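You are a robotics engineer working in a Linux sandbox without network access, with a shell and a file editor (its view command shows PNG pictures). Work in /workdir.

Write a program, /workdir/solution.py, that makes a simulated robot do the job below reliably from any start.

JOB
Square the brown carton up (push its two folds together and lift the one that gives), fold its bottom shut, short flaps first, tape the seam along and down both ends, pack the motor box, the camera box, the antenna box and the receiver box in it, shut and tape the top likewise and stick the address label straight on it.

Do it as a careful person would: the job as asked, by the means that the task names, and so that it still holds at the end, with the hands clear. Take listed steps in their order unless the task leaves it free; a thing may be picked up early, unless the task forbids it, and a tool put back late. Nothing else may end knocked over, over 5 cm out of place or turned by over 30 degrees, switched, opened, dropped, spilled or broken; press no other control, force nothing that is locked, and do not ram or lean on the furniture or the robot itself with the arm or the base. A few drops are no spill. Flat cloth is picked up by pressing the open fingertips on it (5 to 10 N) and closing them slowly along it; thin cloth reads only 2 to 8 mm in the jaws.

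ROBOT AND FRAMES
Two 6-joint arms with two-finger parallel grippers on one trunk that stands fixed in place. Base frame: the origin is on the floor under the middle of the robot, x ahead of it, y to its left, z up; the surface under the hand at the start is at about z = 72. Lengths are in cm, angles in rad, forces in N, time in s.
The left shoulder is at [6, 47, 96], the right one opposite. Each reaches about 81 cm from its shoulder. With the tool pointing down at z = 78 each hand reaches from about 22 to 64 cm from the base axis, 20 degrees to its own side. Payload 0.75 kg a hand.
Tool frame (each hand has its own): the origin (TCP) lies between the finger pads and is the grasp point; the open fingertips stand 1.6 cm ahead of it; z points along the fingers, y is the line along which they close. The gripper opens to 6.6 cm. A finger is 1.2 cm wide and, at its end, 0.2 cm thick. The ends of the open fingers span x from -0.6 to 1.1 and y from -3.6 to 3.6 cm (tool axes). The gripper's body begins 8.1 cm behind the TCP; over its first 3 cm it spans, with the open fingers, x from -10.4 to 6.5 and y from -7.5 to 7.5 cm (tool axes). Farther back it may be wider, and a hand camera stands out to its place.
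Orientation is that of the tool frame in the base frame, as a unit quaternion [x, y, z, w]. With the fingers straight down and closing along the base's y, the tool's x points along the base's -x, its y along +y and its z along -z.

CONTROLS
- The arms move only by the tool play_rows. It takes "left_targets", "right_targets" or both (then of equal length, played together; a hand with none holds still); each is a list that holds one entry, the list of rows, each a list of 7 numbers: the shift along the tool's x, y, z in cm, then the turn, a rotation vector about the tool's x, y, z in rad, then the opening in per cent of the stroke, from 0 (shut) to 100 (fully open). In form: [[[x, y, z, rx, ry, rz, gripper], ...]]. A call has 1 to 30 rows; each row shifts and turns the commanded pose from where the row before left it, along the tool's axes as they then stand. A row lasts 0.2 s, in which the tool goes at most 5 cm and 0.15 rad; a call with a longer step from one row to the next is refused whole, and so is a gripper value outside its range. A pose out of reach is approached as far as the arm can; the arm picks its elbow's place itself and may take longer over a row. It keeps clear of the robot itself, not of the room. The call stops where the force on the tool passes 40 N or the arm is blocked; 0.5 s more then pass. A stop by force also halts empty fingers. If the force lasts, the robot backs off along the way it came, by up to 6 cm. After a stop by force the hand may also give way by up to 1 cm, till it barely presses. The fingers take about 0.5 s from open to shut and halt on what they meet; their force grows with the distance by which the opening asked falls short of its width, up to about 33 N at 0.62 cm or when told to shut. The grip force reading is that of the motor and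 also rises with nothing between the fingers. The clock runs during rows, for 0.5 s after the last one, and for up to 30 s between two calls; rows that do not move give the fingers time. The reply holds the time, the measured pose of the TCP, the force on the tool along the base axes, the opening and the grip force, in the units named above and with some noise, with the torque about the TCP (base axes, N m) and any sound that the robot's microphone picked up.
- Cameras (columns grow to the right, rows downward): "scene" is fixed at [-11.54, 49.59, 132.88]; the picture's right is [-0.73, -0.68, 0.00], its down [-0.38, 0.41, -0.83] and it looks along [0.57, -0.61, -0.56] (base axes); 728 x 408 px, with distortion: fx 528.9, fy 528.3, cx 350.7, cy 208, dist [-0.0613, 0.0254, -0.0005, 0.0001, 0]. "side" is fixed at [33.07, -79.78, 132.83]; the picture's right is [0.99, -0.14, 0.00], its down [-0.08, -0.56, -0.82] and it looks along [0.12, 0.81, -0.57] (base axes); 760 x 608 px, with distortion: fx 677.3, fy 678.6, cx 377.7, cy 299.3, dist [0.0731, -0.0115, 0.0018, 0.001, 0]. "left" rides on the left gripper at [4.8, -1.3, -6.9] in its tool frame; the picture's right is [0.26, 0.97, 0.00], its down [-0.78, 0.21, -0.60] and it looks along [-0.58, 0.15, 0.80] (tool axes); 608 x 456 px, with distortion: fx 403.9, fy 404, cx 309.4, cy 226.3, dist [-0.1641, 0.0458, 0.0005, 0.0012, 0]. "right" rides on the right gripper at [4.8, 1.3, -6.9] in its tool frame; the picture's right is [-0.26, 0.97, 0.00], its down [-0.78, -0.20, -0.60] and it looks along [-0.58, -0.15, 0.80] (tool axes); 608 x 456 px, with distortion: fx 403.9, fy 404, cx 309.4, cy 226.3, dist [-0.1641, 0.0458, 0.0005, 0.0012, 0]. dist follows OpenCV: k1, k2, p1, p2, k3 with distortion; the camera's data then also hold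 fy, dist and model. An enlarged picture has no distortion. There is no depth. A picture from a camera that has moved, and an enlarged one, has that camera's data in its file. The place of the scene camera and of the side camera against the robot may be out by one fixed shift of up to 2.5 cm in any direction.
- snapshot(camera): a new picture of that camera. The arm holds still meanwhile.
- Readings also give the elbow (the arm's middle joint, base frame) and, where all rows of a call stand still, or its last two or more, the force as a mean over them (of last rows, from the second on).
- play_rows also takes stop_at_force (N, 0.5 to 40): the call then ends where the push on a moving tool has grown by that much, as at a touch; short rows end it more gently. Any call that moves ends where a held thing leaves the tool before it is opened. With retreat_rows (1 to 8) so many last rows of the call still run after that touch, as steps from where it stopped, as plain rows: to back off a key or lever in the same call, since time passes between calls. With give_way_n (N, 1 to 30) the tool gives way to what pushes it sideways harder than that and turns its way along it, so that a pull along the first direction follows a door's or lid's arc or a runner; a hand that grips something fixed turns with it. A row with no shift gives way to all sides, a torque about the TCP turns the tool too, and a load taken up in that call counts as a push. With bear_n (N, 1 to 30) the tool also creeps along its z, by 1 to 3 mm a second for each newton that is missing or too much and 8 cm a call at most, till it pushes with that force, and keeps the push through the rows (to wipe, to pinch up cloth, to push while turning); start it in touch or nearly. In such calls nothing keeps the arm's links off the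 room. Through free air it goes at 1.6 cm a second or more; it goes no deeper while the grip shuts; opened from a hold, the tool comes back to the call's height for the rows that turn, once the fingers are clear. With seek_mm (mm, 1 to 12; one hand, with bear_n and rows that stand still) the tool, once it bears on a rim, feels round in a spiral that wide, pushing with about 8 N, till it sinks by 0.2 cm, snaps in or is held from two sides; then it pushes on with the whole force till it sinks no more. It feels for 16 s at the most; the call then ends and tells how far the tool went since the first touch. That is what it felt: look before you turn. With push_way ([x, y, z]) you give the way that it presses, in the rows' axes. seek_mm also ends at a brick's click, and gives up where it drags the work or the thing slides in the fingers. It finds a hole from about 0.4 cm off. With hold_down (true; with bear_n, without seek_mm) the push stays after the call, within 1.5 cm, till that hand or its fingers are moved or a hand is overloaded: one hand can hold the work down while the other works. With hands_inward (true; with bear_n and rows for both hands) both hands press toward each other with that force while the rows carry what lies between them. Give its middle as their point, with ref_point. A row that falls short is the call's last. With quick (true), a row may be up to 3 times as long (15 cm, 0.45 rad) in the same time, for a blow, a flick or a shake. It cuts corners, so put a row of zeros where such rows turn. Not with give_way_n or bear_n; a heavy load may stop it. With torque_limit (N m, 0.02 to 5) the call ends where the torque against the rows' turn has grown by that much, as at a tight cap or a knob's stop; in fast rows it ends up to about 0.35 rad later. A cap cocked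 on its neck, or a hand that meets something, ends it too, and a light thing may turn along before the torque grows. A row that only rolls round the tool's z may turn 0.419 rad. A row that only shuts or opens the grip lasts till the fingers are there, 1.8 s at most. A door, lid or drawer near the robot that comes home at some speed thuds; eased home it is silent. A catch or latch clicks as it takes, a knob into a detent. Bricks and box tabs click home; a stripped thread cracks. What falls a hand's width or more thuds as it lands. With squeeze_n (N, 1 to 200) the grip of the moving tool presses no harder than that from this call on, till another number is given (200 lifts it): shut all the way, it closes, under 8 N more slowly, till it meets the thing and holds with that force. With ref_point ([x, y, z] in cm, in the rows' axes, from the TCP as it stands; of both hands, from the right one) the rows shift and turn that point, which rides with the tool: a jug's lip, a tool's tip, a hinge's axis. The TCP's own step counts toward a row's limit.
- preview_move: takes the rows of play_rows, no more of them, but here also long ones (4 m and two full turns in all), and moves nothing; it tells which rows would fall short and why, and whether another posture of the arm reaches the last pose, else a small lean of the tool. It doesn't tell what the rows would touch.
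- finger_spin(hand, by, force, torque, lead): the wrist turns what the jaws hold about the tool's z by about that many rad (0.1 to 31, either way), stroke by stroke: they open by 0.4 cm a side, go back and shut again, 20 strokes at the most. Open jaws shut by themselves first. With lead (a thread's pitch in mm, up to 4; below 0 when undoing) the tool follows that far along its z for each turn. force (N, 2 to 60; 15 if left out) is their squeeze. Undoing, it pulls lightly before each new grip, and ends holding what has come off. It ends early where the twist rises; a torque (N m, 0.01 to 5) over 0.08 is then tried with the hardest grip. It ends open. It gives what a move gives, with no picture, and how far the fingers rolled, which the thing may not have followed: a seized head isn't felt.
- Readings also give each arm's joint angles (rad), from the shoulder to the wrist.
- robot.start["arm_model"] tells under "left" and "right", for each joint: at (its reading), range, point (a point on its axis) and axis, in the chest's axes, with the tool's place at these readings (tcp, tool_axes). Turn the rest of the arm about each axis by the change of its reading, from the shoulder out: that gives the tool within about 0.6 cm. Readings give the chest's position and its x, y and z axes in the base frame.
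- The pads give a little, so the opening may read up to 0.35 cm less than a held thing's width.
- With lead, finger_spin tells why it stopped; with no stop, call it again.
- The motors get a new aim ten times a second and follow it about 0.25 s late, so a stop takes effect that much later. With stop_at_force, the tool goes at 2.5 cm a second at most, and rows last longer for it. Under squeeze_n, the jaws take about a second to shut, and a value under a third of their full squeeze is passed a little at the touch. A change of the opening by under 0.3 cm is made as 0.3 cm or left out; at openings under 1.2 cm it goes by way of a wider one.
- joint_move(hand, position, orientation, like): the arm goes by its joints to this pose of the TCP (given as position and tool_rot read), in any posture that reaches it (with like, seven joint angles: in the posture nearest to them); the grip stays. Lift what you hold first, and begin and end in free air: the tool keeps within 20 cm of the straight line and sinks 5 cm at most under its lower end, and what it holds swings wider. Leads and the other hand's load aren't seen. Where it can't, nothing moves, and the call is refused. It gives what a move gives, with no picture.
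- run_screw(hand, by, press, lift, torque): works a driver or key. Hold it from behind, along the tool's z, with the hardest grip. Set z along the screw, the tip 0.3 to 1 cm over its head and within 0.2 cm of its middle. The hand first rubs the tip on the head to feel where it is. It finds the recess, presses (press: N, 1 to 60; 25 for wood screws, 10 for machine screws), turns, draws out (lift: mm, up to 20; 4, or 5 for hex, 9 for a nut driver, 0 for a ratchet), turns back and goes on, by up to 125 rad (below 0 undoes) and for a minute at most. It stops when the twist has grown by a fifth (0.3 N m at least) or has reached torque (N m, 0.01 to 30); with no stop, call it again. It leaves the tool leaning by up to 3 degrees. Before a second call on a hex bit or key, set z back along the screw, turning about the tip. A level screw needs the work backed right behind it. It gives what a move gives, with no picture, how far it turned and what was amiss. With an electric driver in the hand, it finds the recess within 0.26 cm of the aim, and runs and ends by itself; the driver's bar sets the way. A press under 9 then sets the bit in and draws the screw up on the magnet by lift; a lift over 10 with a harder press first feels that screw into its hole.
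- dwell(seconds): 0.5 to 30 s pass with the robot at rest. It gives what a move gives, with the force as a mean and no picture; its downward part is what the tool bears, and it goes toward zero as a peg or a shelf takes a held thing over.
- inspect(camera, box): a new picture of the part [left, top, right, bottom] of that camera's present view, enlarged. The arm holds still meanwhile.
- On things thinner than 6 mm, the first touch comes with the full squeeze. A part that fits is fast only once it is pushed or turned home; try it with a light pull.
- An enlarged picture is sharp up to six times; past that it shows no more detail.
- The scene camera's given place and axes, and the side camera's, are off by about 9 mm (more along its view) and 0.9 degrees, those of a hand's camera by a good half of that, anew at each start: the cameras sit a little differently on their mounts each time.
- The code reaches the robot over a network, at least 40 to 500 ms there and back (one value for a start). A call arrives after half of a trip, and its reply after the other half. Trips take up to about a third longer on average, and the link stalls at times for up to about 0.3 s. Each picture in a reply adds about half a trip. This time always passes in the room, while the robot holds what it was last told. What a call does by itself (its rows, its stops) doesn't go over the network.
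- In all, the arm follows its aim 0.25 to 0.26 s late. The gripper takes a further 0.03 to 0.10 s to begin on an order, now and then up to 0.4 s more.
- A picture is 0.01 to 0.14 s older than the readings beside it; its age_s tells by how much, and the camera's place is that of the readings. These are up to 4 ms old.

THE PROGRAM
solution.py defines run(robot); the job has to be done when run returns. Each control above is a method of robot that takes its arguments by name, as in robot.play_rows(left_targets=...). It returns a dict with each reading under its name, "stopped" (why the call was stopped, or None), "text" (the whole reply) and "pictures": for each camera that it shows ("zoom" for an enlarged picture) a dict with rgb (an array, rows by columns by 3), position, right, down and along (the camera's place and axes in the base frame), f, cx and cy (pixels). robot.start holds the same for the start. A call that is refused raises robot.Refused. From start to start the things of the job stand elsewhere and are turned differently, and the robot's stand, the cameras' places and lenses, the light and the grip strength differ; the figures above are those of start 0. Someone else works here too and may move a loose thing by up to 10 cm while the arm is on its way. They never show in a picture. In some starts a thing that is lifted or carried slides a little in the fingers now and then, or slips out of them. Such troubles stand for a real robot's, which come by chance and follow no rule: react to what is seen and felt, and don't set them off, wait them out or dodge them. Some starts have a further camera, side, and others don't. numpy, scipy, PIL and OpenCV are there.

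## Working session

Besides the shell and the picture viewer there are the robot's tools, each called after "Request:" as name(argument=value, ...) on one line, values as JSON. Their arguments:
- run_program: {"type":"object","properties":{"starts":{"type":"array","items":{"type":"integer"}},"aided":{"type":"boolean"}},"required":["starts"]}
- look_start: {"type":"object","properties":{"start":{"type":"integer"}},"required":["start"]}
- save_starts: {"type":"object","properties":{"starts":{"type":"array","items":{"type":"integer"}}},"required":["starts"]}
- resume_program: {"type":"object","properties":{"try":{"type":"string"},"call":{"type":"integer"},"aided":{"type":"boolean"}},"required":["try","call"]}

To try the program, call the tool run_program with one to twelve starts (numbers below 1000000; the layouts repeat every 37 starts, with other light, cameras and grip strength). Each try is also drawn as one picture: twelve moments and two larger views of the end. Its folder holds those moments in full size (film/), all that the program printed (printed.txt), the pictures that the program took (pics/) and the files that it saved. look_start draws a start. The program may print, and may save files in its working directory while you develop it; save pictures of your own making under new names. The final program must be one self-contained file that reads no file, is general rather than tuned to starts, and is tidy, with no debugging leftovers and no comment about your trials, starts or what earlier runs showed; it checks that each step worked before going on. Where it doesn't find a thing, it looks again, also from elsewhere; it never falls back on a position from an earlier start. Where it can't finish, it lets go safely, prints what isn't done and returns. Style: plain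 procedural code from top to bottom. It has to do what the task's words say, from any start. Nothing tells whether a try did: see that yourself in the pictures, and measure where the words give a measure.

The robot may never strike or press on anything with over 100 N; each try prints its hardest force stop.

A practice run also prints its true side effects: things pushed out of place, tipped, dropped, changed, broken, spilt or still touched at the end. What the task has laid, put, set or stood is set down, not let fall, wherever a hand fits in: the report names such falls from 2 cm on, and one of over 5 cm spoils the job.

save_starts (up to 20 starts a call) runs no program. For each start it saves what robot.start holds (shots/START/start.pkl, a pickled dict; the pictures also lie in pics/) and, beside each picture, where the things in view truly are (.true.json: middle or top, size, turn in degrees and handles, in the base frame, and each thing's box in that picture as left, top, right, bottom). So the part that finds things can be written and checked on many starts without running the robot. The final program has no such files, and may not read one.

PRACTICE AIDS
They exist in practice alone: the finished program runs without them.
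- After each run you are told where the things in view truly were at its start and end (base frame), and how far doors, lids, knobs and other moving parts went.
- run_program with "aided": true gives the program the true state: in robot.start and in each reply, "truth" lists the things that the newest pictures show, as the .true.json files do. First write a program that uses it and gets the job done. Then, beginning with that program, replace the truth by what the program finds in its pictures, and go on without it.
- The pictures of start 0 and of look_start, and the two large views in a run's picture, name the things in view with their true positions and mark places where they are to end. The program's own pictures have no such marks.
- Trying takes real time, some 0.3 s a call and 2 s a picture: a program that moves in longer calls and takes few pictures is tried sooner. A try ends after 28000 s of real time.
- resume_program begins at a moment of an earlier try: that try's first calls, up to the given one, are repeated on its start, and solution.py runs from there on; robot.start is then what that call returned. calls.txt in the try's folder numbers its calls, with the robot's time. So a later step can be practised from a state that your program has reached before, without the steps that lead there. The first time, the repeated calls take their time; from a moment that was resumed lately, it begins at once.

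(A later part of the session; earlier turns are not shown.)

```bash
cd /workdir; cat src/1_core.py
```

```text
"""Put up a flat carton, tape its bottom, pack four boxes, tape its top and label it.

Lengths are in cm and forces in N. A hand's pose is (place of the fingertips, tool axes as columns).
On the carton, u runs along the seam toward the right hand and v across it, away from the robot.
"""
import itertools
import re
from functools import partial

import cv2
import numpy as np
from scipy.optimize import least_squares, minimize
from scipy.spatial import cKDTree
from scipy.spatial.transform import Rotation

HANDS = ("left", "right")
OTHER = {"left": "right", "right": "left"}
SIDE = {"left": -1.0, "right": 1.0}
X, Y, Z = np.eye(3)
NONE = np.zeros(3)

TABLE = 72.0
DECK, DECK_FRONT = 83.3, 20.0
OPEN, TIP = 6.6, 1.6
UPPER_ARM, FOREARM, HAND_LENGTH, KINK = 30.58, 30.0, 21.58, 0.1962
LOWEST = np.array([-1.5, -1.815, 0.035, -3.054, -1.833, -3.054])
HIGHEST = np.array([1.8, 1.222, 3.107, 3.054, 2.199, 3.054])
STIFFNESS = np.array([66, 250, 290, 25, 100, 5]) * 100.0
FRICTION = np.array([0.0015, 0.0115, 0.0095, 0.004, 0.005, 0.003])
FLANGE = np.array([[0.0, 0, 1], [0, 1, 0], [-1, 0, 0]])
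REST = np.array([0.25, -0.35, 1.9, 0.0, 1.3, 0.25])

LINK = {}    # the robot and its last reply
ARM = {}     # for each hand: its aim, its calibration and what it holds
WORLD = {}   # for each thing: the blocks (middle, axes, half sizes) that the arms keep clear of
JOB = {}     # where the things were last seen and how far the work has got


class Trouble(Exception):
    """A step did not go as planned."""


# ---------------------------------------------------------------- geometry

def vec(*values):
    return np.array(values, float)


def unit(v):
    return v / np.linalg.norm(v)


def norm(v):
    return float(np.linalg.norm(v))


def sin(degrees):
    return np.sin(np.radians(degrees))


def cos(degrees):
    return np.cos(np.radians(degrees))


def heading(degrees):
    return vec(cos(degrees), sin(degrees), 0)


def bearing(v):
    return float(np.degrees(np.arctan2(v[1], v[0])))


def wrap(degrees, period=360):
    return (degrees + period / 2) % period - period / 2


def turn(axis, degrees):
    return cv2.Rodrigues(unit(axis) * np.radians(degrees))[0]


def turn_of(axes):
    return Rotation.from_matrix(axes).as_rotvec()


def frame(along, closing):
    """Tool axes with the fingers pointing `along` and closing about the way of `closing`."""
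    z = unit(along)
    y = unit(closing - z * (closing @ z))
    return np.column_stack([np.cross(y, z), y, z])


def block(middle, axes, size):
    return np.asarray(middle, float), axes, np.asarray(size, float) / 2


def corners(part):
    middle, axes, half = part
    return middle + (np.array(list(itertools.product((-1, 1), repeat=3))) * half) @ axes.T


def skin(low, high, step=1.3):
    """Points on the faces of an upright block."""
    lines = [np.linspace(a, b, int((b - a) / step) + 2) for a, b in zip(low, high)]
    points = np.stack(np.meshgrid(*lines), -1).reshape(-1, 3)
    return points[(np.isclose(points, low) | np.isclose(points, high)).any(1)]


def distance(points, part):
    middle, axes, half = part
    beyond = np.abs((points - middle) @ axes) - half
    return np.linalg.norm(np.maximum(beyond, 0), axis=-1) + np.minimum(beyond.max(-1), 0)


# ---------------------------------------------------------------- the arms

def shoulder(hand):
    return vec(6, -47 * SIDE[hand], 96)


def about(axis, angle):
    return cv2.Rodrigues(axis * angle)[0]


def chain(hand, q):
    """The fingertips, the tool's axes, and a point and the axis of each joint."""
    s, base = SIDE[hand], shoulder(hand)
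    waist = about(Z, s * q[0])
    elbow = base + waist @ about(Y, q[1] + KINK) @ Z * UPPER_ARM
    forearm = waist @ about(Y, q[1] + q[2] - np.pi / 2)
    wrist = elbow + FOREARM * forearm[:, 0]
    rolled = forearm @ about(X, s * q[3])
    flange = rolled @ about(Y, q[4]) @ about(X, s * q[5])
    points = np.array([base, base, elbow, wrist, wrist, wrist])
    axes = np.array([s * Z, waist[:, 1], waist[:, 1], s * forearm[:, 0], rolled[:, 1], s * flange[:, 0]])
    return wrist + HAND_LENGTH * flange[:, 0], flange @ FLANGE, points, axes


def forward(hand, q):
    return chain(hand, q)[:2]


def levers(hand, q, point=NONE):
    """How a point of the tool moves and how the tool turns with each joint."""
    tip, tool, points, axes = chain(hand, q)
    return np.cross(axes, tip + tool @ point - points).T, axes.T


def inverse(hand, tip, tool, near=None):
    """Joint angles for a pose, or None where it lies out of reach or past a joint's limit."""
    s = SIDE[hand]
    wrist = tip - HAND_LENGTH * tool[:, 2] - shoulder(hand)
    reach, radius = norm(wrist), np.hypot(wrist[0], wrist[1])
    if not 10 < reach < UPPER_ARM + FOREARM - 0.4:
        return None
    waist = np.arctan2(wrist[1], wrist[0])
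    lift = np.arctan2(radius, wrist[2]) - np.arccos((UPPER_ARM**2 + reach**2 - FOREARM**2) / (2 * UPPER_ARM * reach))
    dip = np.arctan2(UPPER_ARM * np.cos(lift) - wrist[2], radius - UPPER_ARM * np.sin(lift))
    m = (about(Z, waist) @ about(Y, dip)).T @ tool @ FLANGE.T
    q = vec(s * waist, lift - KINK, dip - lift + KINK + np.pi / 2, s * np.arctan2(m[1, 0], -m[2, 0]),
            np.arccos(np.clip(m[0, 0], -1, 1)), s * np.arctan2(m[0, 1], m[0, 2]))
    jumps = near is not None and np.abs(q - near).max() > 1.2
    return None if jumps or (q < LOWEST + 0.05).any() or (q > HIGHEST - 0.05).any() else q


def ease(hand, q):
    """How far a posture stays from the limits of reach, of the joints and of a straight wrist."""
    stretch = UPPER_ARM + FOREARM - norm(chain(hand, q)[2][3] - shoulder(hand))
    return min((q - LOWEST).min(), (HIGHEST - q).min(), q[4] - 0.1, stretch / 10)


def effort(q0, q1):
    return norm((q1 - q0) * (1, 1, 1, 0.4, 0.4, 0.25))


def read_pose(hand):
    reply = LINK["reply"]
    tool = Rotation.from_quat(reply[hand + "_tool_rot"]).as_matrix()
    return np.array(reply[hand + "_position"]) + TIP * tool[:, 2], tool


def read_joints(hand):
    return np.array(LINK["reply"][hand + "_joint angles"])[[0, 1, 3, 4, 5, 6]]


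def joints(hand):
    return read_joints(hand) + ARM[hand]["offset"]


def pose(hand):
    return forward(hand, joints(hand))


def aim(hand):
    return forward(hand, ARM[hand]["q"])


def width(hand):
    return LINK["reply"][hand + "_width"]


def lag(hand):
    return ARM[hand]["q"] - joints(hand)


def busy(hand):
    return ARM[hand]["load"] is not None or ARM[hand]["push"].any()


def connect(robot):
    LINK.update(robot=robot, reply=robot.start, heard=[])
    WORLD["table"] = [block((0, 0, TABLE - 20), np.eye(3), (400, 400, 40))]
    WORLD["deck"] = [block((DECK_FRONT - 25, 0, DECK - 10), np.eye(3), (50, 130, 20))]
    for hand in HANDS:
        ARM[hand] = dict(offset=np.zeros(6), mount=np.zeros(6), bias=np.zeros(6), friction=FRICTION.copy(), trails=[],
                         opening=min(width(hand), OPEN), load=None, holds=None, point=NONE)
        anchor(hand)


def anchor(hand):
    """After a stop the robot takes the measured pose for its aim; follow suit."""
    ARM[hand].update(sent=read_pose(hand), q=joints(hand), way=np.zeros(6), trim=np.zeros(6), push=NONE)


# ---------------------------------------------------------------- keeping clear

def hand_shape(hand, opening):
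    """The convex parts of a hand as points in the tool's axes, from the fingertips."""
    fingers = [np.array([(x * min(0.55 + 0.33 * d, 2.9), s * (opening / 2 + y), -d)
                         for d in np.arange(0, 9.4, 0.77) for x in (-1, 0, 1) for y in (0.05 * d, min(0.2 + 0.4 * d, 2.55))])
               for s in (-1, 1)]
    lens = 1.3 * SIDE[hand]
    return fingers + [skin((-2, -7.5, -11.9), (2, 7.5, -9.3), 1.6), skin((3.5, lens - 1.2, -10.6), (6.5, lens + 1.2, -8.9)),
                      skin((-12, -2.3, -15.6), (-6.5, 2.3, -10.9), 1.9), skin((-4.3, -3, -23), (2, 3, -11), 2.5)]


SHAPES = {}
LIMB = skin((-2.5, -2.8, -3), (2.5, 2.8, 30), 3)


def body(hand, q, opening):
    """The convex parts of an arm, with what it holds, as points in the base frame."""
    key = hand, round(opening * 4) / 4
    if key not in SHAPES:
        SHAPES[key] = hand_shape(*key)
    tip, tool, points, axes = chain(hand, q)
    load = ARM[hand]["load"]
    parts = [tip + part @ tool.T for part in SHAPES[key]] + [points[2] + LIMB @ frame(points[3] - points[2], axes[1]).T]
    return parts if load is None else parts + [tip + load @ tool.T]


def gap(points, but=()):
    """The least distance from points to the table, the robot's deck and the things, but for those named."""
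    parts = [part for name, parts in WORLD.items() if name not in but for part in parts]
    return min(distance(points, part).min() for part in parts)


def room(hand, q, opening, but=()):
    return gap(np.vstack(body(hand, q, opening)), but)


def above(tip, tool, rise):
    """A pose on the way out from a pose: half upward, half backward."""
    return tip + rise * unit(Z - tool[:, 2]), tool


def clearance(hand, poses, opening, but):
    """The least room that a hand has in some poses; far below zero where it cannot take one of them."""
    qs = [inverse(hand, tip, tool) for tip, tool in poses]
    if any(q is None or ease(hand, q) < 0.06 for q in qs) or np.abs(np.diff(qs, axis=0)).max(initial=0) > 1:
        return -99.0
    if min(part[:, 2].min() for part in body(hand, qs[0], opening)[2:]) < TABLE + 0.7:
        return -99.0
    return min(room(hand, q, opening, (*but, "table")) for q in qs)


def apart(qs, openings):
    left, right = (np.vstack(body(hand, qs[hand], openings[hand])) for hand in HANDS)
    return min(cKDTree(left).query(right, distance_upper_bound=9)[0].min(), 9)


def between(hand, q0, q1, step=4.4, swing=0.13):
    """Postures on the way from q0 to q1, with no more than one row between any two."""
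    count = 1
    while True:
        qs = [q0 + (q1 - q0) * k / count for k in range(count + 1)]
        poses = [forward(hand, q) for q in qs]
        worst = max(max(norm(a[0] - b[0]) / step, norm(a[1] - b[1]) / 1.414 / swing) for a, b in zip(poses, poses[1:]))
        if worst <= 1:
            return qs[1:]
        count = int(count * worst) + 1


def detours(hand, q):
    """Postures that lie above a posture, or back from it."""
    tip, tool = forward(hand, q)
    home = unit((shoulder(hand) - tip) * (1, 1, 0))
    shifts = [7 * Z, 5 * Z - 6 * tool[:, 2], 14 * Z, 12 * Z + 10 * home, 22 * Z + 8 * home]
    found = [inverse(hand, tip + shift, tool, q) for shift in shifts]
    return [q] + [other for other in found if other is not None]


def route(hand, goal, opening, around=None):
    """A free way from the present aim to a posture; `around` is where the other arm stands, if it counts."""
    start, other = ARM[hand]["q"], OTHER[hand]
    wide = max(opening, ARM[hand]["opening"])

    def clearance(q):
        gap = 9 if around is None else apart({hand: q, other: around[0]}, {hand: wide, other: around[1]})
        return min(room(hand, q, wide), gap - 1)

    ends = [(forward(hand, q)[0], clearance(q) - 0.4) for q in (start, goal)]
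    legs = {}

    def free(q):
        tip = forward(hand, q)[0]
        return clearance(q) >= min([2.2] + [gap + 0.2 * norm(tip - place) for place, gap in ends])

    def leg(a, b):
        key = a.tobytes(), b.tobytes()
        if key not in legs:
            qs = between(hand, a, b) if norm(a - b) > 1e-6 else []
            legs[key] = qs if all(free(q) for q in qs[1::2] + qs[::2]) else None
        return legs[key]

    ways = []
    for a, b in itertools.product(detours(hand, start), detours(hand, goal)):
        high = (a + b) / 2 - vec(0, 0.45, 0.1, 0, 0, 0)
        ways += [[start, a, b, goal], [start, a, high, b, goal], [start, a, REST, b, goal]]
    for way in sorted(ways, key=lambda way: sum(map(effort, way, way[1:]))):
        if all(leg(a, b) is not None for a, b in zip(way, way[1:])):
            return [q for a, b in zip(way, way[1:]) for q in leg(a, b)] or [goal]
    return None


# ---------------------------------------------------------------- moving

def row(hand, q, opening, push):
    """The next row of play_rows, led ahead by the joints' friction and by the force that is wanted."""
    arm = ARM[hand]
    arm["way"] = np.clip(arm["way"] + (q - arm["q"]) / 0.002, -1, 1)
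    lead = arm["bias"] + arm["trim"] + arm["friction"] * arm["way"] + levers(hand, q, arm["point"])[0].T @ push / STIFFNESS
    tip, tool = forward(hand, q - arm["offset"] + lead)
    was_tip, was_tool = arm["sent"]
    shift = was_tool.T @ (tip - TIP * tool[:, 2] - was_tip + TIP * was_tool[:, 2])
    swing = turn_of(was_tool.T @ tool)
    share = min(1, 4.95 / max(norm(shift), 1e-6), 0.149 / max(norm(swing), 1e-6))
    tool = was_tool @ cv2.Rodrigues(share * swing)[0]
    tip = was_tip - TIP * was_tool[:, 2] + was_tool @ shift * share + TIP * tool[:, 2]
    arm.update(q=q, opening=opening, push=push, sent=(tip, tool))
    return [float(x) for x in (*share * shift, *share * swing, np.clip(opening / OPEN, 0, 1) * 100)]


def play(tracks, most=30, **options):
    """Play lists of (joint angles, opening, force) for one or both hands, at most so many rows to a call."""
    count = max(len(track) for track in tracks.values())
    tracks = {hand: tracks.get(hand) or [(ARM[hand]["q"], ARM[hand]["opening"], ARM[hand]["push"])] for hand in HANDS}
    done = repeats = 0
    while done < count:
        steps = range(done, min(done + most, count))
        rows = {hand + "_targets": [[row(hand, *track[min(k, len(track) - 1)]) for k in steps]] for hand, track in tracks.items()}
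        reply = LINK["reply"] = LINK["robot"].play_rows(**rows, **options)
        LINK["heard"] += [line for line in reply["text"].split("\n") if line.startswith("heard")]
        short = [hand for hand in HANDS if any(key.startswith(hand + " hand out of reach") for key in reply)]
        astray = [hand for hand in short if norm(pose(hand)[0] - aim(hand)[0]) > 1.3 or ARM[hand]["push"].any()]
        for hand in HANDS if reply["stopped"] else short:
            anchor(hand)
        if astray:
            raise Trouble(f"the {astray[0]} hand fell short of its way")
        if not reply["stopped"]:
            done += len(steps)
            continue
        carrying = any(ARM[hand]["load"] is not None and hand in reply["stopped"] for hand in HANDS)
        at = re.search(r"row (\d+)", reply["stopped"])
        repeats += 1
        if "held thing" not in reply["stopped"] or carrying or not at or repeats > 5:
            raise Trouble(reply["stopped"])
        done += int(at[1]) - 1


def straight(hand, q, targets, counts):
    """Rows along straight lines through targets (tip, tool, opening, force), or None where one is out of reach."""
    track = []
    for (tip0, tool0, _, push0), (tip1, tool1, opening, push1), count in zip(targets, targets[1:], counts):
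        swing = turn_of(tool0.T @ tool1)
        for k in np.arange(1, count + 1) / count:
            q = inverse(hand, tip0 + (tip1 - tip0) * k, tool0 @ cv2.Rodrigues(swing * k)[0], q)
            if q is None:
                return None
            track.append((q, opening, push0 + (push1 - push0) * k))
    return track


def at(tip=None, tool=None, opening=None, push=None):
    """A target; what is left out stays as it is."""
    return tip, tool, opening, push


def move(*stages, speed=3.0, swing=0.11):
    """Go straight through stages, each a target for one or both hands, at so many cm and rad a row."""
    hands = [hand for hand in HANDS if any(hand in stage for stage in stages)]
    targets = {hand: [(*aim(hand), ARM[hand]["opening"], ARM[hand]["push"])] for hand in hands}
    counts = []
    for stage in stages:
        most = 0
        for hand in hands:
            old = targets[hand][-1]
            new = tuple(was if wanted is None else wanted for was, wanted in zip(old, stage.get(hand, at())))
            targets[hand].append(new)
            most = max(most, norm(new[0] - old[0]) / speed, norm(turn_of(old[1].T @ new[1])) / swing, norm(new[3] - old[3]) / 3)
        counts.append(int(most) + 1)
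    tracks = {hand: straight(hand, ARM[hand]["q"], targets[hand], counts) for hand in hands}
    if any(track is None for track in tracks.values()):
        raise Trouble("a straight move leaves the arm's reach")
    play(tracks)


def go(hand, *target, speed=3.0, swing=0.11, **named):
    move({hand: at(*target, **named)}, speed=speed, swing=swing)


def shift(hand, by, **named):
    go(hand, aim(hand)[0] + by, **named)


def grip(hand, opening, rows=3):
    move(*[{hand: at(opening=opening)}] * rows)


def squeeze(hand, force):
    """Shut a hand, and from now on grip with no more than a force."""
    play({hand: [(ARM[hand]["q"], 0, ARM[hand]["push"])] * 6}, squeeze_n=force)


def release(hand, opening):
    ARM[hand].update(load=None, holds=None, point=NONE)
    grip(hand, opening)


def learn(hand):
    """Update the model of how far each joint trails its command, from a move in free air."""
    arm = ARM[hand]
    trail = lag(hand) + arm["bias"] + arm["friction"] * arm["way"]
    arm["trails"] = arm["trails"][-39:] + [(arm["way"].copy(), trail)]
    ways, trails = (np.array(column) for column in zip(*arm["trails"]))
    for j in range(6):
        good = (np.abs(ways[:, j]) > 0.99) & (np.abs(trails[:, j]) < 0.06)
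        terms = np.vstack([np.column_stack([np.ones(good.sum()), ways[good, j]]), 0.8 * np.eye(2)])
        bias, friction = np.linalg.lstsq(terms, np.r_[trails[good, j], 0, 0.8 * FRICTION[j]], rcond=None)[0]
        arm["bias"][j], arm["friction"][j] = bias, max(friction, 0.4 * FRICTION[j])


def travel(goals):
    """Bring hands through free air to postures; goals maps a hand to (joint angles, opening)."""
    if any(q is None for q, _ in goals.values()):
        raise Trouble("a pose is out of reach")
    now = {hand: (ARM[hand]["q"], ARM[hand]["opening"]) for hand in HANDS}
    plans = []
    if len(goals) == 2:
        ways = {hand: route(hand, *goals[hand]) for hand in HANDS}
        if all(ways.values()):
            need = min([3.5] + [apart(*({hand: end[hand][i] for hand in HANDS} for i in (0, 1))) - 0.5 for end in (now, goals)])
            openings = {hand: goals[hand][1] for hand in HANDS}
            steps = range(max(len(way) for way in ways.values()))
            if all(apart({hand: way[min(k, len(way) - 1)] for hand, way in ways.items()}, openings) >= need for k in steps):
                plans = [ways]
    for order in itertools.permutations(goals):
        if not plans:
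            places = dict(now)
            for hand in order:
                plans.append({hand: route(hand, *goals[hand], places[OTHER[hand]])})
                places[hand] = goals[hand]
            plans = plans if all(way for plan in plans for way in plan.values()) else []
    if not plans:
        raise Trouble("no free way for the arms")
    for ways in plans:
        tracks = {}
        for hand, way in ways.items():
            ARM[hand]["trim"] = np.zeros(6)
            before = way[-2] if len(way) > 1 else ARM[hand]["q"]
            tracks[hand] = [(q, goals[hand][1], NONE) for q in way[:-1] + [0.3 * before + 0.7 * way[-1], way[-1]]]
        play(tracks, most=18)
        for hand in ways:
            if norm(pose(hand)[0] - aim(hand)[0]) > 4:
                anchor(hand)
                raise Trouble(f"the {hand} hand did not get where it was sent")
            if ARM[hand]["load"] is None:
                learn(hand)


def reach(targets):
    """Travel to targets (tip, tool, opening)."""
    travel({hand: (inverse(hand, tip, tool), ARM[hand]["opening"] if opening is None else opening)
            for hand, (tip, tool, opening, _) in targets.items()})


def settle(*hands, within=0.2):
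    """In free air, trim the commands till the hands stand where they are meant to."""
    for _ in range(3):
        tracks = {}
        for hand in hands:
            arm, error = ARM[hand], lag(hand)
            reaches = levers(hand, arm["q"], arm["point"])[0]
            if norm(reaches @ error) > within or np.abs(error).max() > 0.025:
                matters = (np.linalg.norm(reaches, axis=0) * np.abs(error) > within / 3) | (np.abs(error) > 0.012)
                arm["trim"] = np.clip(arm["trim"] + 0.85 * error * matters, -0.07, 0.07)
                back = matters & (error * arm["way"] < 0)
                arm["way"] = np.where(back, 0.6 * np.sign(error), arm["way"])
                tracks[hand] = [(arm["q"], arm["opening"], arm["push"])]
        if not tracks:
            return
        play(tracks)
```

```bash
cd /workdir; cat src/5_boxes.py src/6_square.py
```

```text
# ---------------------------------------------------------------- the boxes

PARKING = {"antenna box": (3.5, 4.8), "receiver box": (3.5, -4.8), "motor box": (13.5, 4.8), "camera box": (13.5, -4.8)}


def locate_box(name, hands):
    middle = JOB[name][0]
    hand = min(hands, key=lambda hand: norm(middle - shoulder(hand)) + 5 * SIDE[hand])
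    return locate(name, lambda views, radius: find_box(name, views, middle, radius), [hand], middle + 2 * Z, 30)


def box_pose(place, tip, tool):
    """A pose given in the axes of a box that stands at a place (middle of its foot, yaw), put in the base frame."""
    middle, yaw = place
    return middle + turn(Z, yaw) @ tip, turn(Z, yaw) @ tool


def best_grasp(name, place):
    """The roomiest way to take a box from the table: (merit, hand, tip, tool, opening), in the axes of the box."""
    size = vec(*BOXES[name][1])
    options = []
    for across, skew, roll, tilt, slide, spare in itertools.product(
            (X, -X, Y, -Y), (0, -18, 18), (0, -13, 13), (0, -20, 20, -35, 35, -48, 48), (0, -1, 1), (2.4, 1.3)):
        closing, along = turn(Z, skew) @ across, np.cross(across, Z)
        wide = abs(across @ size) / cos(skew) / cos(roll) + 2 * abs(sin(skew))
        if wide < 5.8:
            tool = turn(along, roll) @ frame(np.cross(closing, Z) * sin(tilt) - Z * cos(tilt), closing)
            opening = min(wide + spare, OPEN)
            tip = (Z * max(size[2] - 2.2, 0.95, 0.8 + opening / 2 * abs(sin(roll)))
                   + along * (slide * (abs(along @ size) / 2 - 1.4) + along @ tool[:, 2]))
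            awkward = 0.01 * abs(tilt) + 0.25 * abs(slide) + 0.02 * abs(skew) + 0.04 * abs(roll)
            options.append((0.5 * (opening - wide) - awkward, tip, tool, opening))
    best = (-9.0, None, None, None, None)
    for (merit, tip, tool, opening), hand in itertools.product(sorted(options, key=lambda option: -option[0]), HANDS):
        if merit + 1.5 > best[0]:
            clear = clearance(hand, [above(*box_pose(place, tip, tool), rise) for rise in (0, 3, 6)], opening, (name, "carton"))
            if clear > 0.15:
                merit += min(clear, 1.5) - 0.1 * (box_pose(place, tip, tool)[1][:, 0] @ vec(1, 0, 1) > 0)
                best = max(best, (merit, hand, tip, tool, opening), key=lambda option: option[0])
    return best


def best_push(name):
    """The push that brings a box to the best place for a grasp: (merit there, hand, tool, from, to)."""
    (middle, yaw), size = JOB[name], vec(*BOXES[name][1])
    points = middle + skin(size * (-0.5, -0.5, 0), size * (0.5, 0.5, 1)) @ turn(Z, yaw).T
    best = (-9.0, None, None, None, None)
    for way in map(heading, range(0, 360, 30)):
        if middle[0] + 6 * way[0] < min(middle[0], 38) or min(gap(points + k * way, (name, "table", "carton")) for k in (2, 4, 6)) < 0.8:
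            continue
        rim = (size[:2] / 2 / (np.abs(way @ turn(Z, yaw))[:2] + 1e-6)).min()
        pushes = []
        for hand, tilt, azimuth, roll in itertools.product(HANDS, (10, 25, 38, 48), (-50, -25, 0, 25, 50), (0, 90, -90)):
            lean = bearing(middle - shoulder(hand)) + azimuth
            tool = frame(heading(lean) * sin(tilt) - Z * cos(tilt), heading(lean + 90 + roll))
            start = middle + Z - (rim + 1.5 + max(0, -way @ tool[:, 2]) * 1.5 * size[2]) * way
            poses = [above(start, tool, rise) for rise in (0, 3, 6)] + [(start + 4 * way, tool), (start + 7.5 * way, tool)]
            clear = clearance(hand, poses, 0, (name, "carton"))
            if clear > 0.8 and clearance(hand, poses[:2], 0, ("carton",)) > 0.3:
                pushes.append((min(clear, 2) - 0.02 * tilt, hand, tool, start, start + 7.5 * way))
        if pushes:
            merit = best_grasp(name, (middle + 5 * way, yaw))[0] - 0.5 * (gap(points + 5 * way, set(WORLD) - {"carton"}) < 0.5)
            best = max(best, (merit, *max(pushes, key=lambda push: push[0])[1:]), key=lambda option: option[0])
    return best


def reach_alone(hand, tip, tool, opening):
    travel({hand: (inverse(hand, tip, tool), opening), OTHER[hand]: (REST, OPEN)})


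def push_box(hand, tool, start, end):
    reach_alone(hand, *above(start, tool, 6), 0)
    go(hand, *above(start, tool, 1.5))
    settle(hand)
    move({hand: at(start)}, {hand: at(end)}, speed=1.2)
    move({hand: at(end + unit(start - end))}, {hand: at(*above(end + unit(start - end), tool, 6))})


def take_box(name, views, hand, tip, tool, opening):
    """Take a box by a grasp given in its axes and lift it clear."""
    size, (middle, yaw) = vec(*BOXES[name][1]), JOB[name]
    reach_alone(hand, *above(*box_pose(JOB[name], tip, tool), 6), opening)
    if not find_box(name, views + [picture(hand)], middle, 3) or norm(JOB[name][0] - middle) > 1.2:
        raise Trouble(f"the {name} is no longer where it was")
    JOB[name] = JOB[name][0], yaw + wrap(JOB[name][1] - yaw, 90 if size[0] == size[1] else 180)
    grasp = box_pose(JOB[name], tip, tool)
    go(hand, *above(*grasp, 3))
    settle(hand)
    go(hand, *grasp, speed=1.2)
    grip(hand, 0, 4)
    check_hold(hand, name)
    ARM[hand].update(load=(skin(size * (-0.5, -0.5, 0), size * (0.5, 0.5, 1)) - tip) @ tool, holds=(name, tip, tool, opening))
    WORLD.pop(name, None)
    go(hand, *above(*grasp, 6), speed=1.5)
    check_hold(hand, name)


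def check_hold(hand, name):
    if width(hand) < 1.5:
        raise Trouble(f"the {hand} hand does not hold the {name}")


def put_on_deck(hand):
    """Set the box that a hand holds on its place on the robot's deck."""
    name, tip, tool, opening = ARM[hand]["holds"]
    size, options = vec(*BOXES[name][1]), []
    for yaw in range(0, 360, 90):
        place = vec(*PARKING[name], DECK), yaw
        poses = [above(*box_pose(place, tip, tool), rise) for rise in (0, 6)]
        if clearance(hand, poses, opening, ("deck",)) > 0.5:
            askew = 9 * (yaw % 180 > 0 and size[0] > size[1])
            options.append((effort(inverse(hand, *poses[1]), ARM[hand]["q"]) + 3 * max(0, poses[1][1][0, 2]) + askew, yaw))
    if not options:
        raise Trouble(f"there is no room for the {name} on the deck")
    place = vec(*PARKING[name], DECK), min(options)[1]
    tip, tool = box_pose(place, tip, tool)
    reach({hand: at(tip + 6 * Z, tool)})
    go(hand, tip + 1.5 * Z)
    go(hand, tip - 0.1 * Z, speed=0.7)
    check_hold(hand, name)
    release(hand, opening)
    JOB[name], WORLD[name] = place, placed(*place[0], place[1], [(Z * size[2] / 2, size)])
    go(hand, *above(tip, tool, 6))


def park_box(name):
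    """Put a box on the robot's deck, out of the carton's way and in reach of the right hand."""
    for pushes in range(4):
        views = locate_box(name, HANDS)
        if JOB[name][0][2] == DECK:
            return
        merit, hand, tip, tool, opening = best_grasp(name, JOB[name])
        better, *push = best_push(name) if merit < 1.6 and pushes < 3 else (merit,)
        if better < merit + 0.4:
            break
        push_box(*push)
    if hand is None:
        raise Trouble(f"no hand can get at the {name}")
    take_box(name, views, hand, tip, tool, opening)
    put_on_deck(hand)
# ---------------------------------------------------------------- squaring the carton up

PIVOT, SWING, FRONT_WALL = 11.0, 14.9, 7.6
OVERFOLD = 135


def locate_flat_carton():
    middle = JOB["flat carton"][0]
    locate("carton", lambda views, radius: find_flat_carton(views, middle, radius), HANDS, middle, 46)
    middle, yaw = JOB["flat carton"]
    x, y, _ = middle - FRONT_WALL * heading(yaw)
    JOB["carton"] = dict(x=x, y=y, yaw=yaw, lying=True, shear=2, **UNFOLDED)


def locate_carton(*free):
    """Look at the carton with the free hands; returns its middle and u."""
    middle, axes = carton_frame(JOB["carton"])
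    line = None if JOB["carton"]["lying"] else axes[:, 0] * np.sign(-axes[1, 0])
    locate("carton", partial(find_carton, free), [hand for hand in HANDS if not busy(hand)], middle, 42, line)
    return carton_frame(JOB["carton"])[0], heading(JOB["carton"]["yaw"])


def carton_foot():
    """The point of the table under the carton's lowest wall or its bottom, and u."""
    return vec(JOB["carton"]["x"], JOB["carton"]["y"], TABLE), heading(JOB["carton"]["yaw"])


def stop_pose(foot, u, back=0.0, lean=32):
    """The left hand's shut fingertips at the left fold of the carton whose lower wall has its middle at `foot`."""
    return foot - (PIVOT + 0.2 + back) * u + 0.15 * Z, frame(u * sin(lean) - Z * cos(lean), -u)


def right_fold(foot, u, shear):
    return foot + (PIVOT + SWING * cos(shear)) * u + (CARD + SWING * sin(shear)) * Z


def lift_pose(foot, u, shear, back=0.0):
    """The right hand's fingertips side by side, their edges on the right fold."""
    return right_fold(foot, u, shear) + (0.4 + back) * u - 0.55 * Z, frame(-u * sin(24) - Z * cos(24), np.cross(u, Z))


def astride_pose(foot, u, shear, back=0.0, down=0.7):
    """The right hand astride the right fold: one finger on the wall below it and the other on the wall above."""
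    tool = frame(-u * sin(28) - Z * cos(28), -u)
    return right_fold(foot, u, shear) + back * u - down * Z + 1.8 * tool[:, 1], tool


def clamp_pose(hand, point, u, roll, tilt, back=0.0):
    """Fingertips on an end wall, on the line through a point; at roll 0 the hand's back camera is up, at 90 away from the robot."""
    s, rolled = SIDE[hand], turn(u, -roll)
    return point + s * (LENGTH / 2 + 0.2 + back) * u, frame(-s * u * cos(tilt) - rolled @ Z * sin(tilt), -s * rolled @ np.cross(Z, u))


def squaring_room(middle, yaw):
    """How much room the carton and the hands have to square it up at a place."""
    u = heading(yaw)
    foot = middle - FRONT_WALL * u
    folded = carton_faces(dict(x=foot[0], y=foot[1], yaw=yaw, lying=True, shear=OVERFOLD, **UNFOLDED))
    edges = np.linspace(folded, np.roll(folded, 1, axis=1), 9).reshape(-1, 3)
    rooms = [gap(edges, ("table", "carton")),
             clearance("left", [stop_pose(foot, u, 1.5), stop_pose(foot, u, -1), stop_pose(foot, u, 1.5, 45)], 0, ("carton",)),
             clearance("right", [lift_pose(foot, u, shear, 1.5) for shear in (2, 20, 50, 88)], 2.4, ("carton",)),
             clearance("right", [astride_pose(foot, u, shear, 2) for shear in (25, 60, 100, OVERFOLD)], 3.6, ("carton",))]
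    rooms += [clearance(hand, [clamp_pose(hand, foot + 8.6 * Z, u, 12, 7, back) for back in (0, 2.5)], OPEN, ("carton",)) for hand in HANDS]
    return min(rooms)


def pressing(hand, point, place):
    """The pose in which a hand's shut fingertips bear on a point of the flat carton when that lies at a place."""
    middle, yaw = place
    tip = middle + turn(Z, yaw) @ point
    outward = unit((tip - shoulder(hand)) * (1, 1, 0))
    lean = np.interp(norm(tip - shoulder(hand)), (57, 66), (0, 14))
    return tip, frame(outward * sin(lean) - Z * cos(lean), np.cross(Z, outward))


def drag(points, places):
    """Slide the flat carton through places; `points` tells for one or both hands where they bear on it."""
    poses = [{hand: pressing(hand, point, place) for hand, point in points.items()} for place in places]
    travel({hand: (inverse(hand, *above(*poses[0][hand], 5)) if hand in points else REST, 0) for hand in HANDS})
    move({hand: at(tip + 1.2 * Z) for hand, (tip, _) in poses[0].items()})
    settle(*points, within=0.4)
    stages = [{hand: at(tip, push=-5 * Z) for hand, (tip, _) in poses[0].items()}] * 2
    for before, after in zip(poses, poses[1:]):
        stages.append({hand: at(tip, tool, push=3 * unit(tip - before[hand][0]) - 5 * Z) for hand, (tip, tool) in after.items()})
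    move(*stages, speed=1.2)
    move({hand: at(push=NONE) for hand in points}, {hand: at(*above(*poses[-1][hand], 5)) for hand in points})


def place_flat_carton():
    """Slide the flat carton to where it lies across the robot with room all round."""
    goals = [(vec(x, y, TABLE), yaw) for x in (39.5, 37.5, 41.5) for y in range(-16, -35, -2) for yaw in (-90, -83, -97)]
    rooms = [min(squaring_room(*goal), 3) for goal in goals]
    for _ in range(6):
        locate_flat_carton()
        middle, yaw = JOB["flat carton"]
        merits = [clear - 0.04 * norm(place - middle) - 0.15 * abs(place[0] - 39.5) - 0.04 * abs(turned + 90)
                  for clear, (place, turned) in zip(rooms, goals)]
        goal, turned = goals[np.argmax(merits)]
        if abs(yaw + 90) < 13 and 35.5 < middle[0] < 46 and squaring_room(middle, yaw) > min(1.5, max(rooms) - 0.7):
            return
        places = [(middle + (goal - middle) * k, yaw + (turned - yaw) * k) for k in np.linspace(0, 1, 7)]
        ways = []
        for point in (vec(-15, v, 0.8) for v in (0, -4.5, 4.5, -9, 9)):
            good = [tip[0] > 31 and clearance("left", [(tip, tool), above(tip, tool, 5)], 0, ("carton",)) > 1
                    for tip, tool in (pressing("left", point, place) for place in places)]
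            ways.append(((good + [False]).index(False), point))
        count, point = max(ways, key=lambda way: way[0])
        if count >= 3:
            drag({"left": point, "right": vec(7, 0, 1.15)}, places[:count])
        else:
            toward = goal - middle if norm(goal - middle) > 3 else 4 * Y
            drag({"right": vec(1, 0, 1.15)}, [(middle + toward * k, yaw) for k in (0, 0.2, 1)])
    raise Trouble("the flat carton does not slide to where there is room")


def open_carton():
    """Push the two folds together and lift the right one till the walls stand upright; returns whether it gave.

    It gives only when the fingertips bear on the cut edge of the card, so their height is taken from a touch on the table.
    """
    foot, u = carton_foot()
    starts = {"left": stop_pose(foot, u, 0.9), "right": lift_pose(foot, u, 2, 1.3)}
    reach({hand: at(*above(*start, 7), opening) for (hand, start), opening in zip(starts.items(), (0, 2.4))})
    move({hand: at(tip + 1.5 * Z) for hand, (tip, _) in starts.items()})
    settle(*HANDS)
    move({hand: at(tip - 0.45 * Z) for hand, (tip, _) in starts.items()}, speed=0.6)
    stop, start = (tip + (pose(hand)[0] - tip) * Z for hand, (tip, _) in starts.items())
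    rise = 0.16
    for _ in range(4):
        move({"left": at(stop + 0.05 * Z, push=NONE), "right": at(start + rise * Z, push=NONE)}, {"right": at(start + rise * Z - 0.7 * u)})
        settle("right", within=0.06)
        move({"right": at(start + rise * Z - 3 * u)}, {"left": at(push=3 * u), "right": at(push=-3 * u)}, speed=0.6)
        error = (pose("right")[0] - start)[2] - 0.24
        if abs(error) < 0.11:
            break
        rise -= 0.8 * error
    span = norm(pose("right")[0] - pose("left")[0])
    nose = pose("right")[0] - 0.6 * u - right_fold(foot, u, 2)

    def stages(shears, forces):
        tips = [right_fold(foot, u, shear) + nose for shear in shears]
        return [{"left": at(push=force * u), "right": at(tip, push=force * unit(stop - tip))} for tip, force in zip(tips, forces)]

    move(*stages((2, 6, 12, 18, 24, 32, 40), (10, 14, 15, 12, 9, 6, 4)), speed=0.7)
    gave = 1.1 < span - norm(pose("right")[0] - pose("left")[0]) < 3.6
    if gave:
        move(*stages(range(48, 89, 8), [4] * 6), *stages(range(80, 23, -8), [1] * 8), speed=1.3)
    else:
        move(*stages((30, 15, 4), (3, 3, 1)), speed=1.3)
    move({hand: at(aim(hand)[0] + 2.5 * SIDE[hand] * u + Z, push=NONE) for hand in HANDS})
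    return gave


def raise_carton():
    """Push the half-open carton just past upright against the left hand and bear down on it with the right."""
    (foot, u), shear = carton_foot(), JOB["carton"]["shear"]
    reach({"left": at(*above(*stop_pose(foot, u, 1, 45), 7), 0), "right": at(*above(*astride_pose(foot, u, shear, 2), 6), 3.6)})
    move({"left": at(stop_pose(foot, u, 0.7)[0] + 1.5 * Z), "right": at(*above(*astride_pose(foot, u, shear, 2), 1))})
    settle(*HANDS)
    foot = foot - 0.5 * u
    move({"left": at(stop_pose(foot, u, 0.2)[0], push=-2 * Z), "right": at(*astride_pose(foot, u, shear, 2))}, speed=0.7)
    move(*[{"left": at(push=4 * u - 2 * Z),
            "right": at(*astride_pose(foot, u, angle, -0.3), push=-5 * u - np.interp(angle, (75, 97), (2, 11)) * Z)}
           for angle in np.linspace(shear, 97, 9)], speed=1.1)
    move({"left": at(push=NONE), "right": at(push=-4 * u - 13 * Z)}, speed=0.6)
    shift("left", -8 * u + 14 * Z)
    set_carton(x=foot[0], y=foot[1], shear=97)


def overfold_carton():
    """Fold the carton over the other way, so that it springs back nearer to square."""
    if JOB["carton"]["shear"] < 70:
        raise_carton()
    else:
        (foot, u), shear = carton_foot(), JOB["carton"]["shear"]
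        reach({"right": at(*above(*astride_pose(foot, u, shear, 1.5), 4), 3.6)})
        move({"right": at(*astride_pose(foot, u, shear, 0.6, 0))}, {"right": at(*astride_pose(foot, u, shear, 0.3, 0.5), push=-8 * Z)}, speed=0.8)
    (foot, u), shear = carton_foot(), JOB["carton"]["shear"]
    over = [at(*astride_pose(foot, u, angle, np.interp(angle, (97, 120), (0, 1)), 0.6), push=-np.interp(angle, (102, 125), (13, 5)) * Z)
            for angle in np.linspace(shear + 3, OVERFOLD, 10)]
    back = [at(*astride_pose(foot, u, angle, 1.4 + (OVERFOLD - angle) / 30, 0.8 - (OVERFOLD - angle) / 40), push=NONE)
            for angle in range(OVERFOLD - 5, 84, -10)]
    crease = [at(push=-12 * Z)] * 25
    move(*[{"right": target} for target in over + crease + back + [at(back[-1][0] + 5 * u + 3 * Z)]], speed=1.4)
    set_carton(shear=85)


def open_up():
    for _ in range(5):
        place_flat_carton()
        if open_carton():
            return set_carton(shear=30)
    raise Trouble("the carton's fold does not give")


def square_up():
    for least in (88.5, 88.5, 88, 87, 86, 86, 86):
        locate_carton("shear")
        if JOB["carton"]["shear"] > least:
            return
        overfold_carton()
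    raise Trouble("the carton does not stay square")
```

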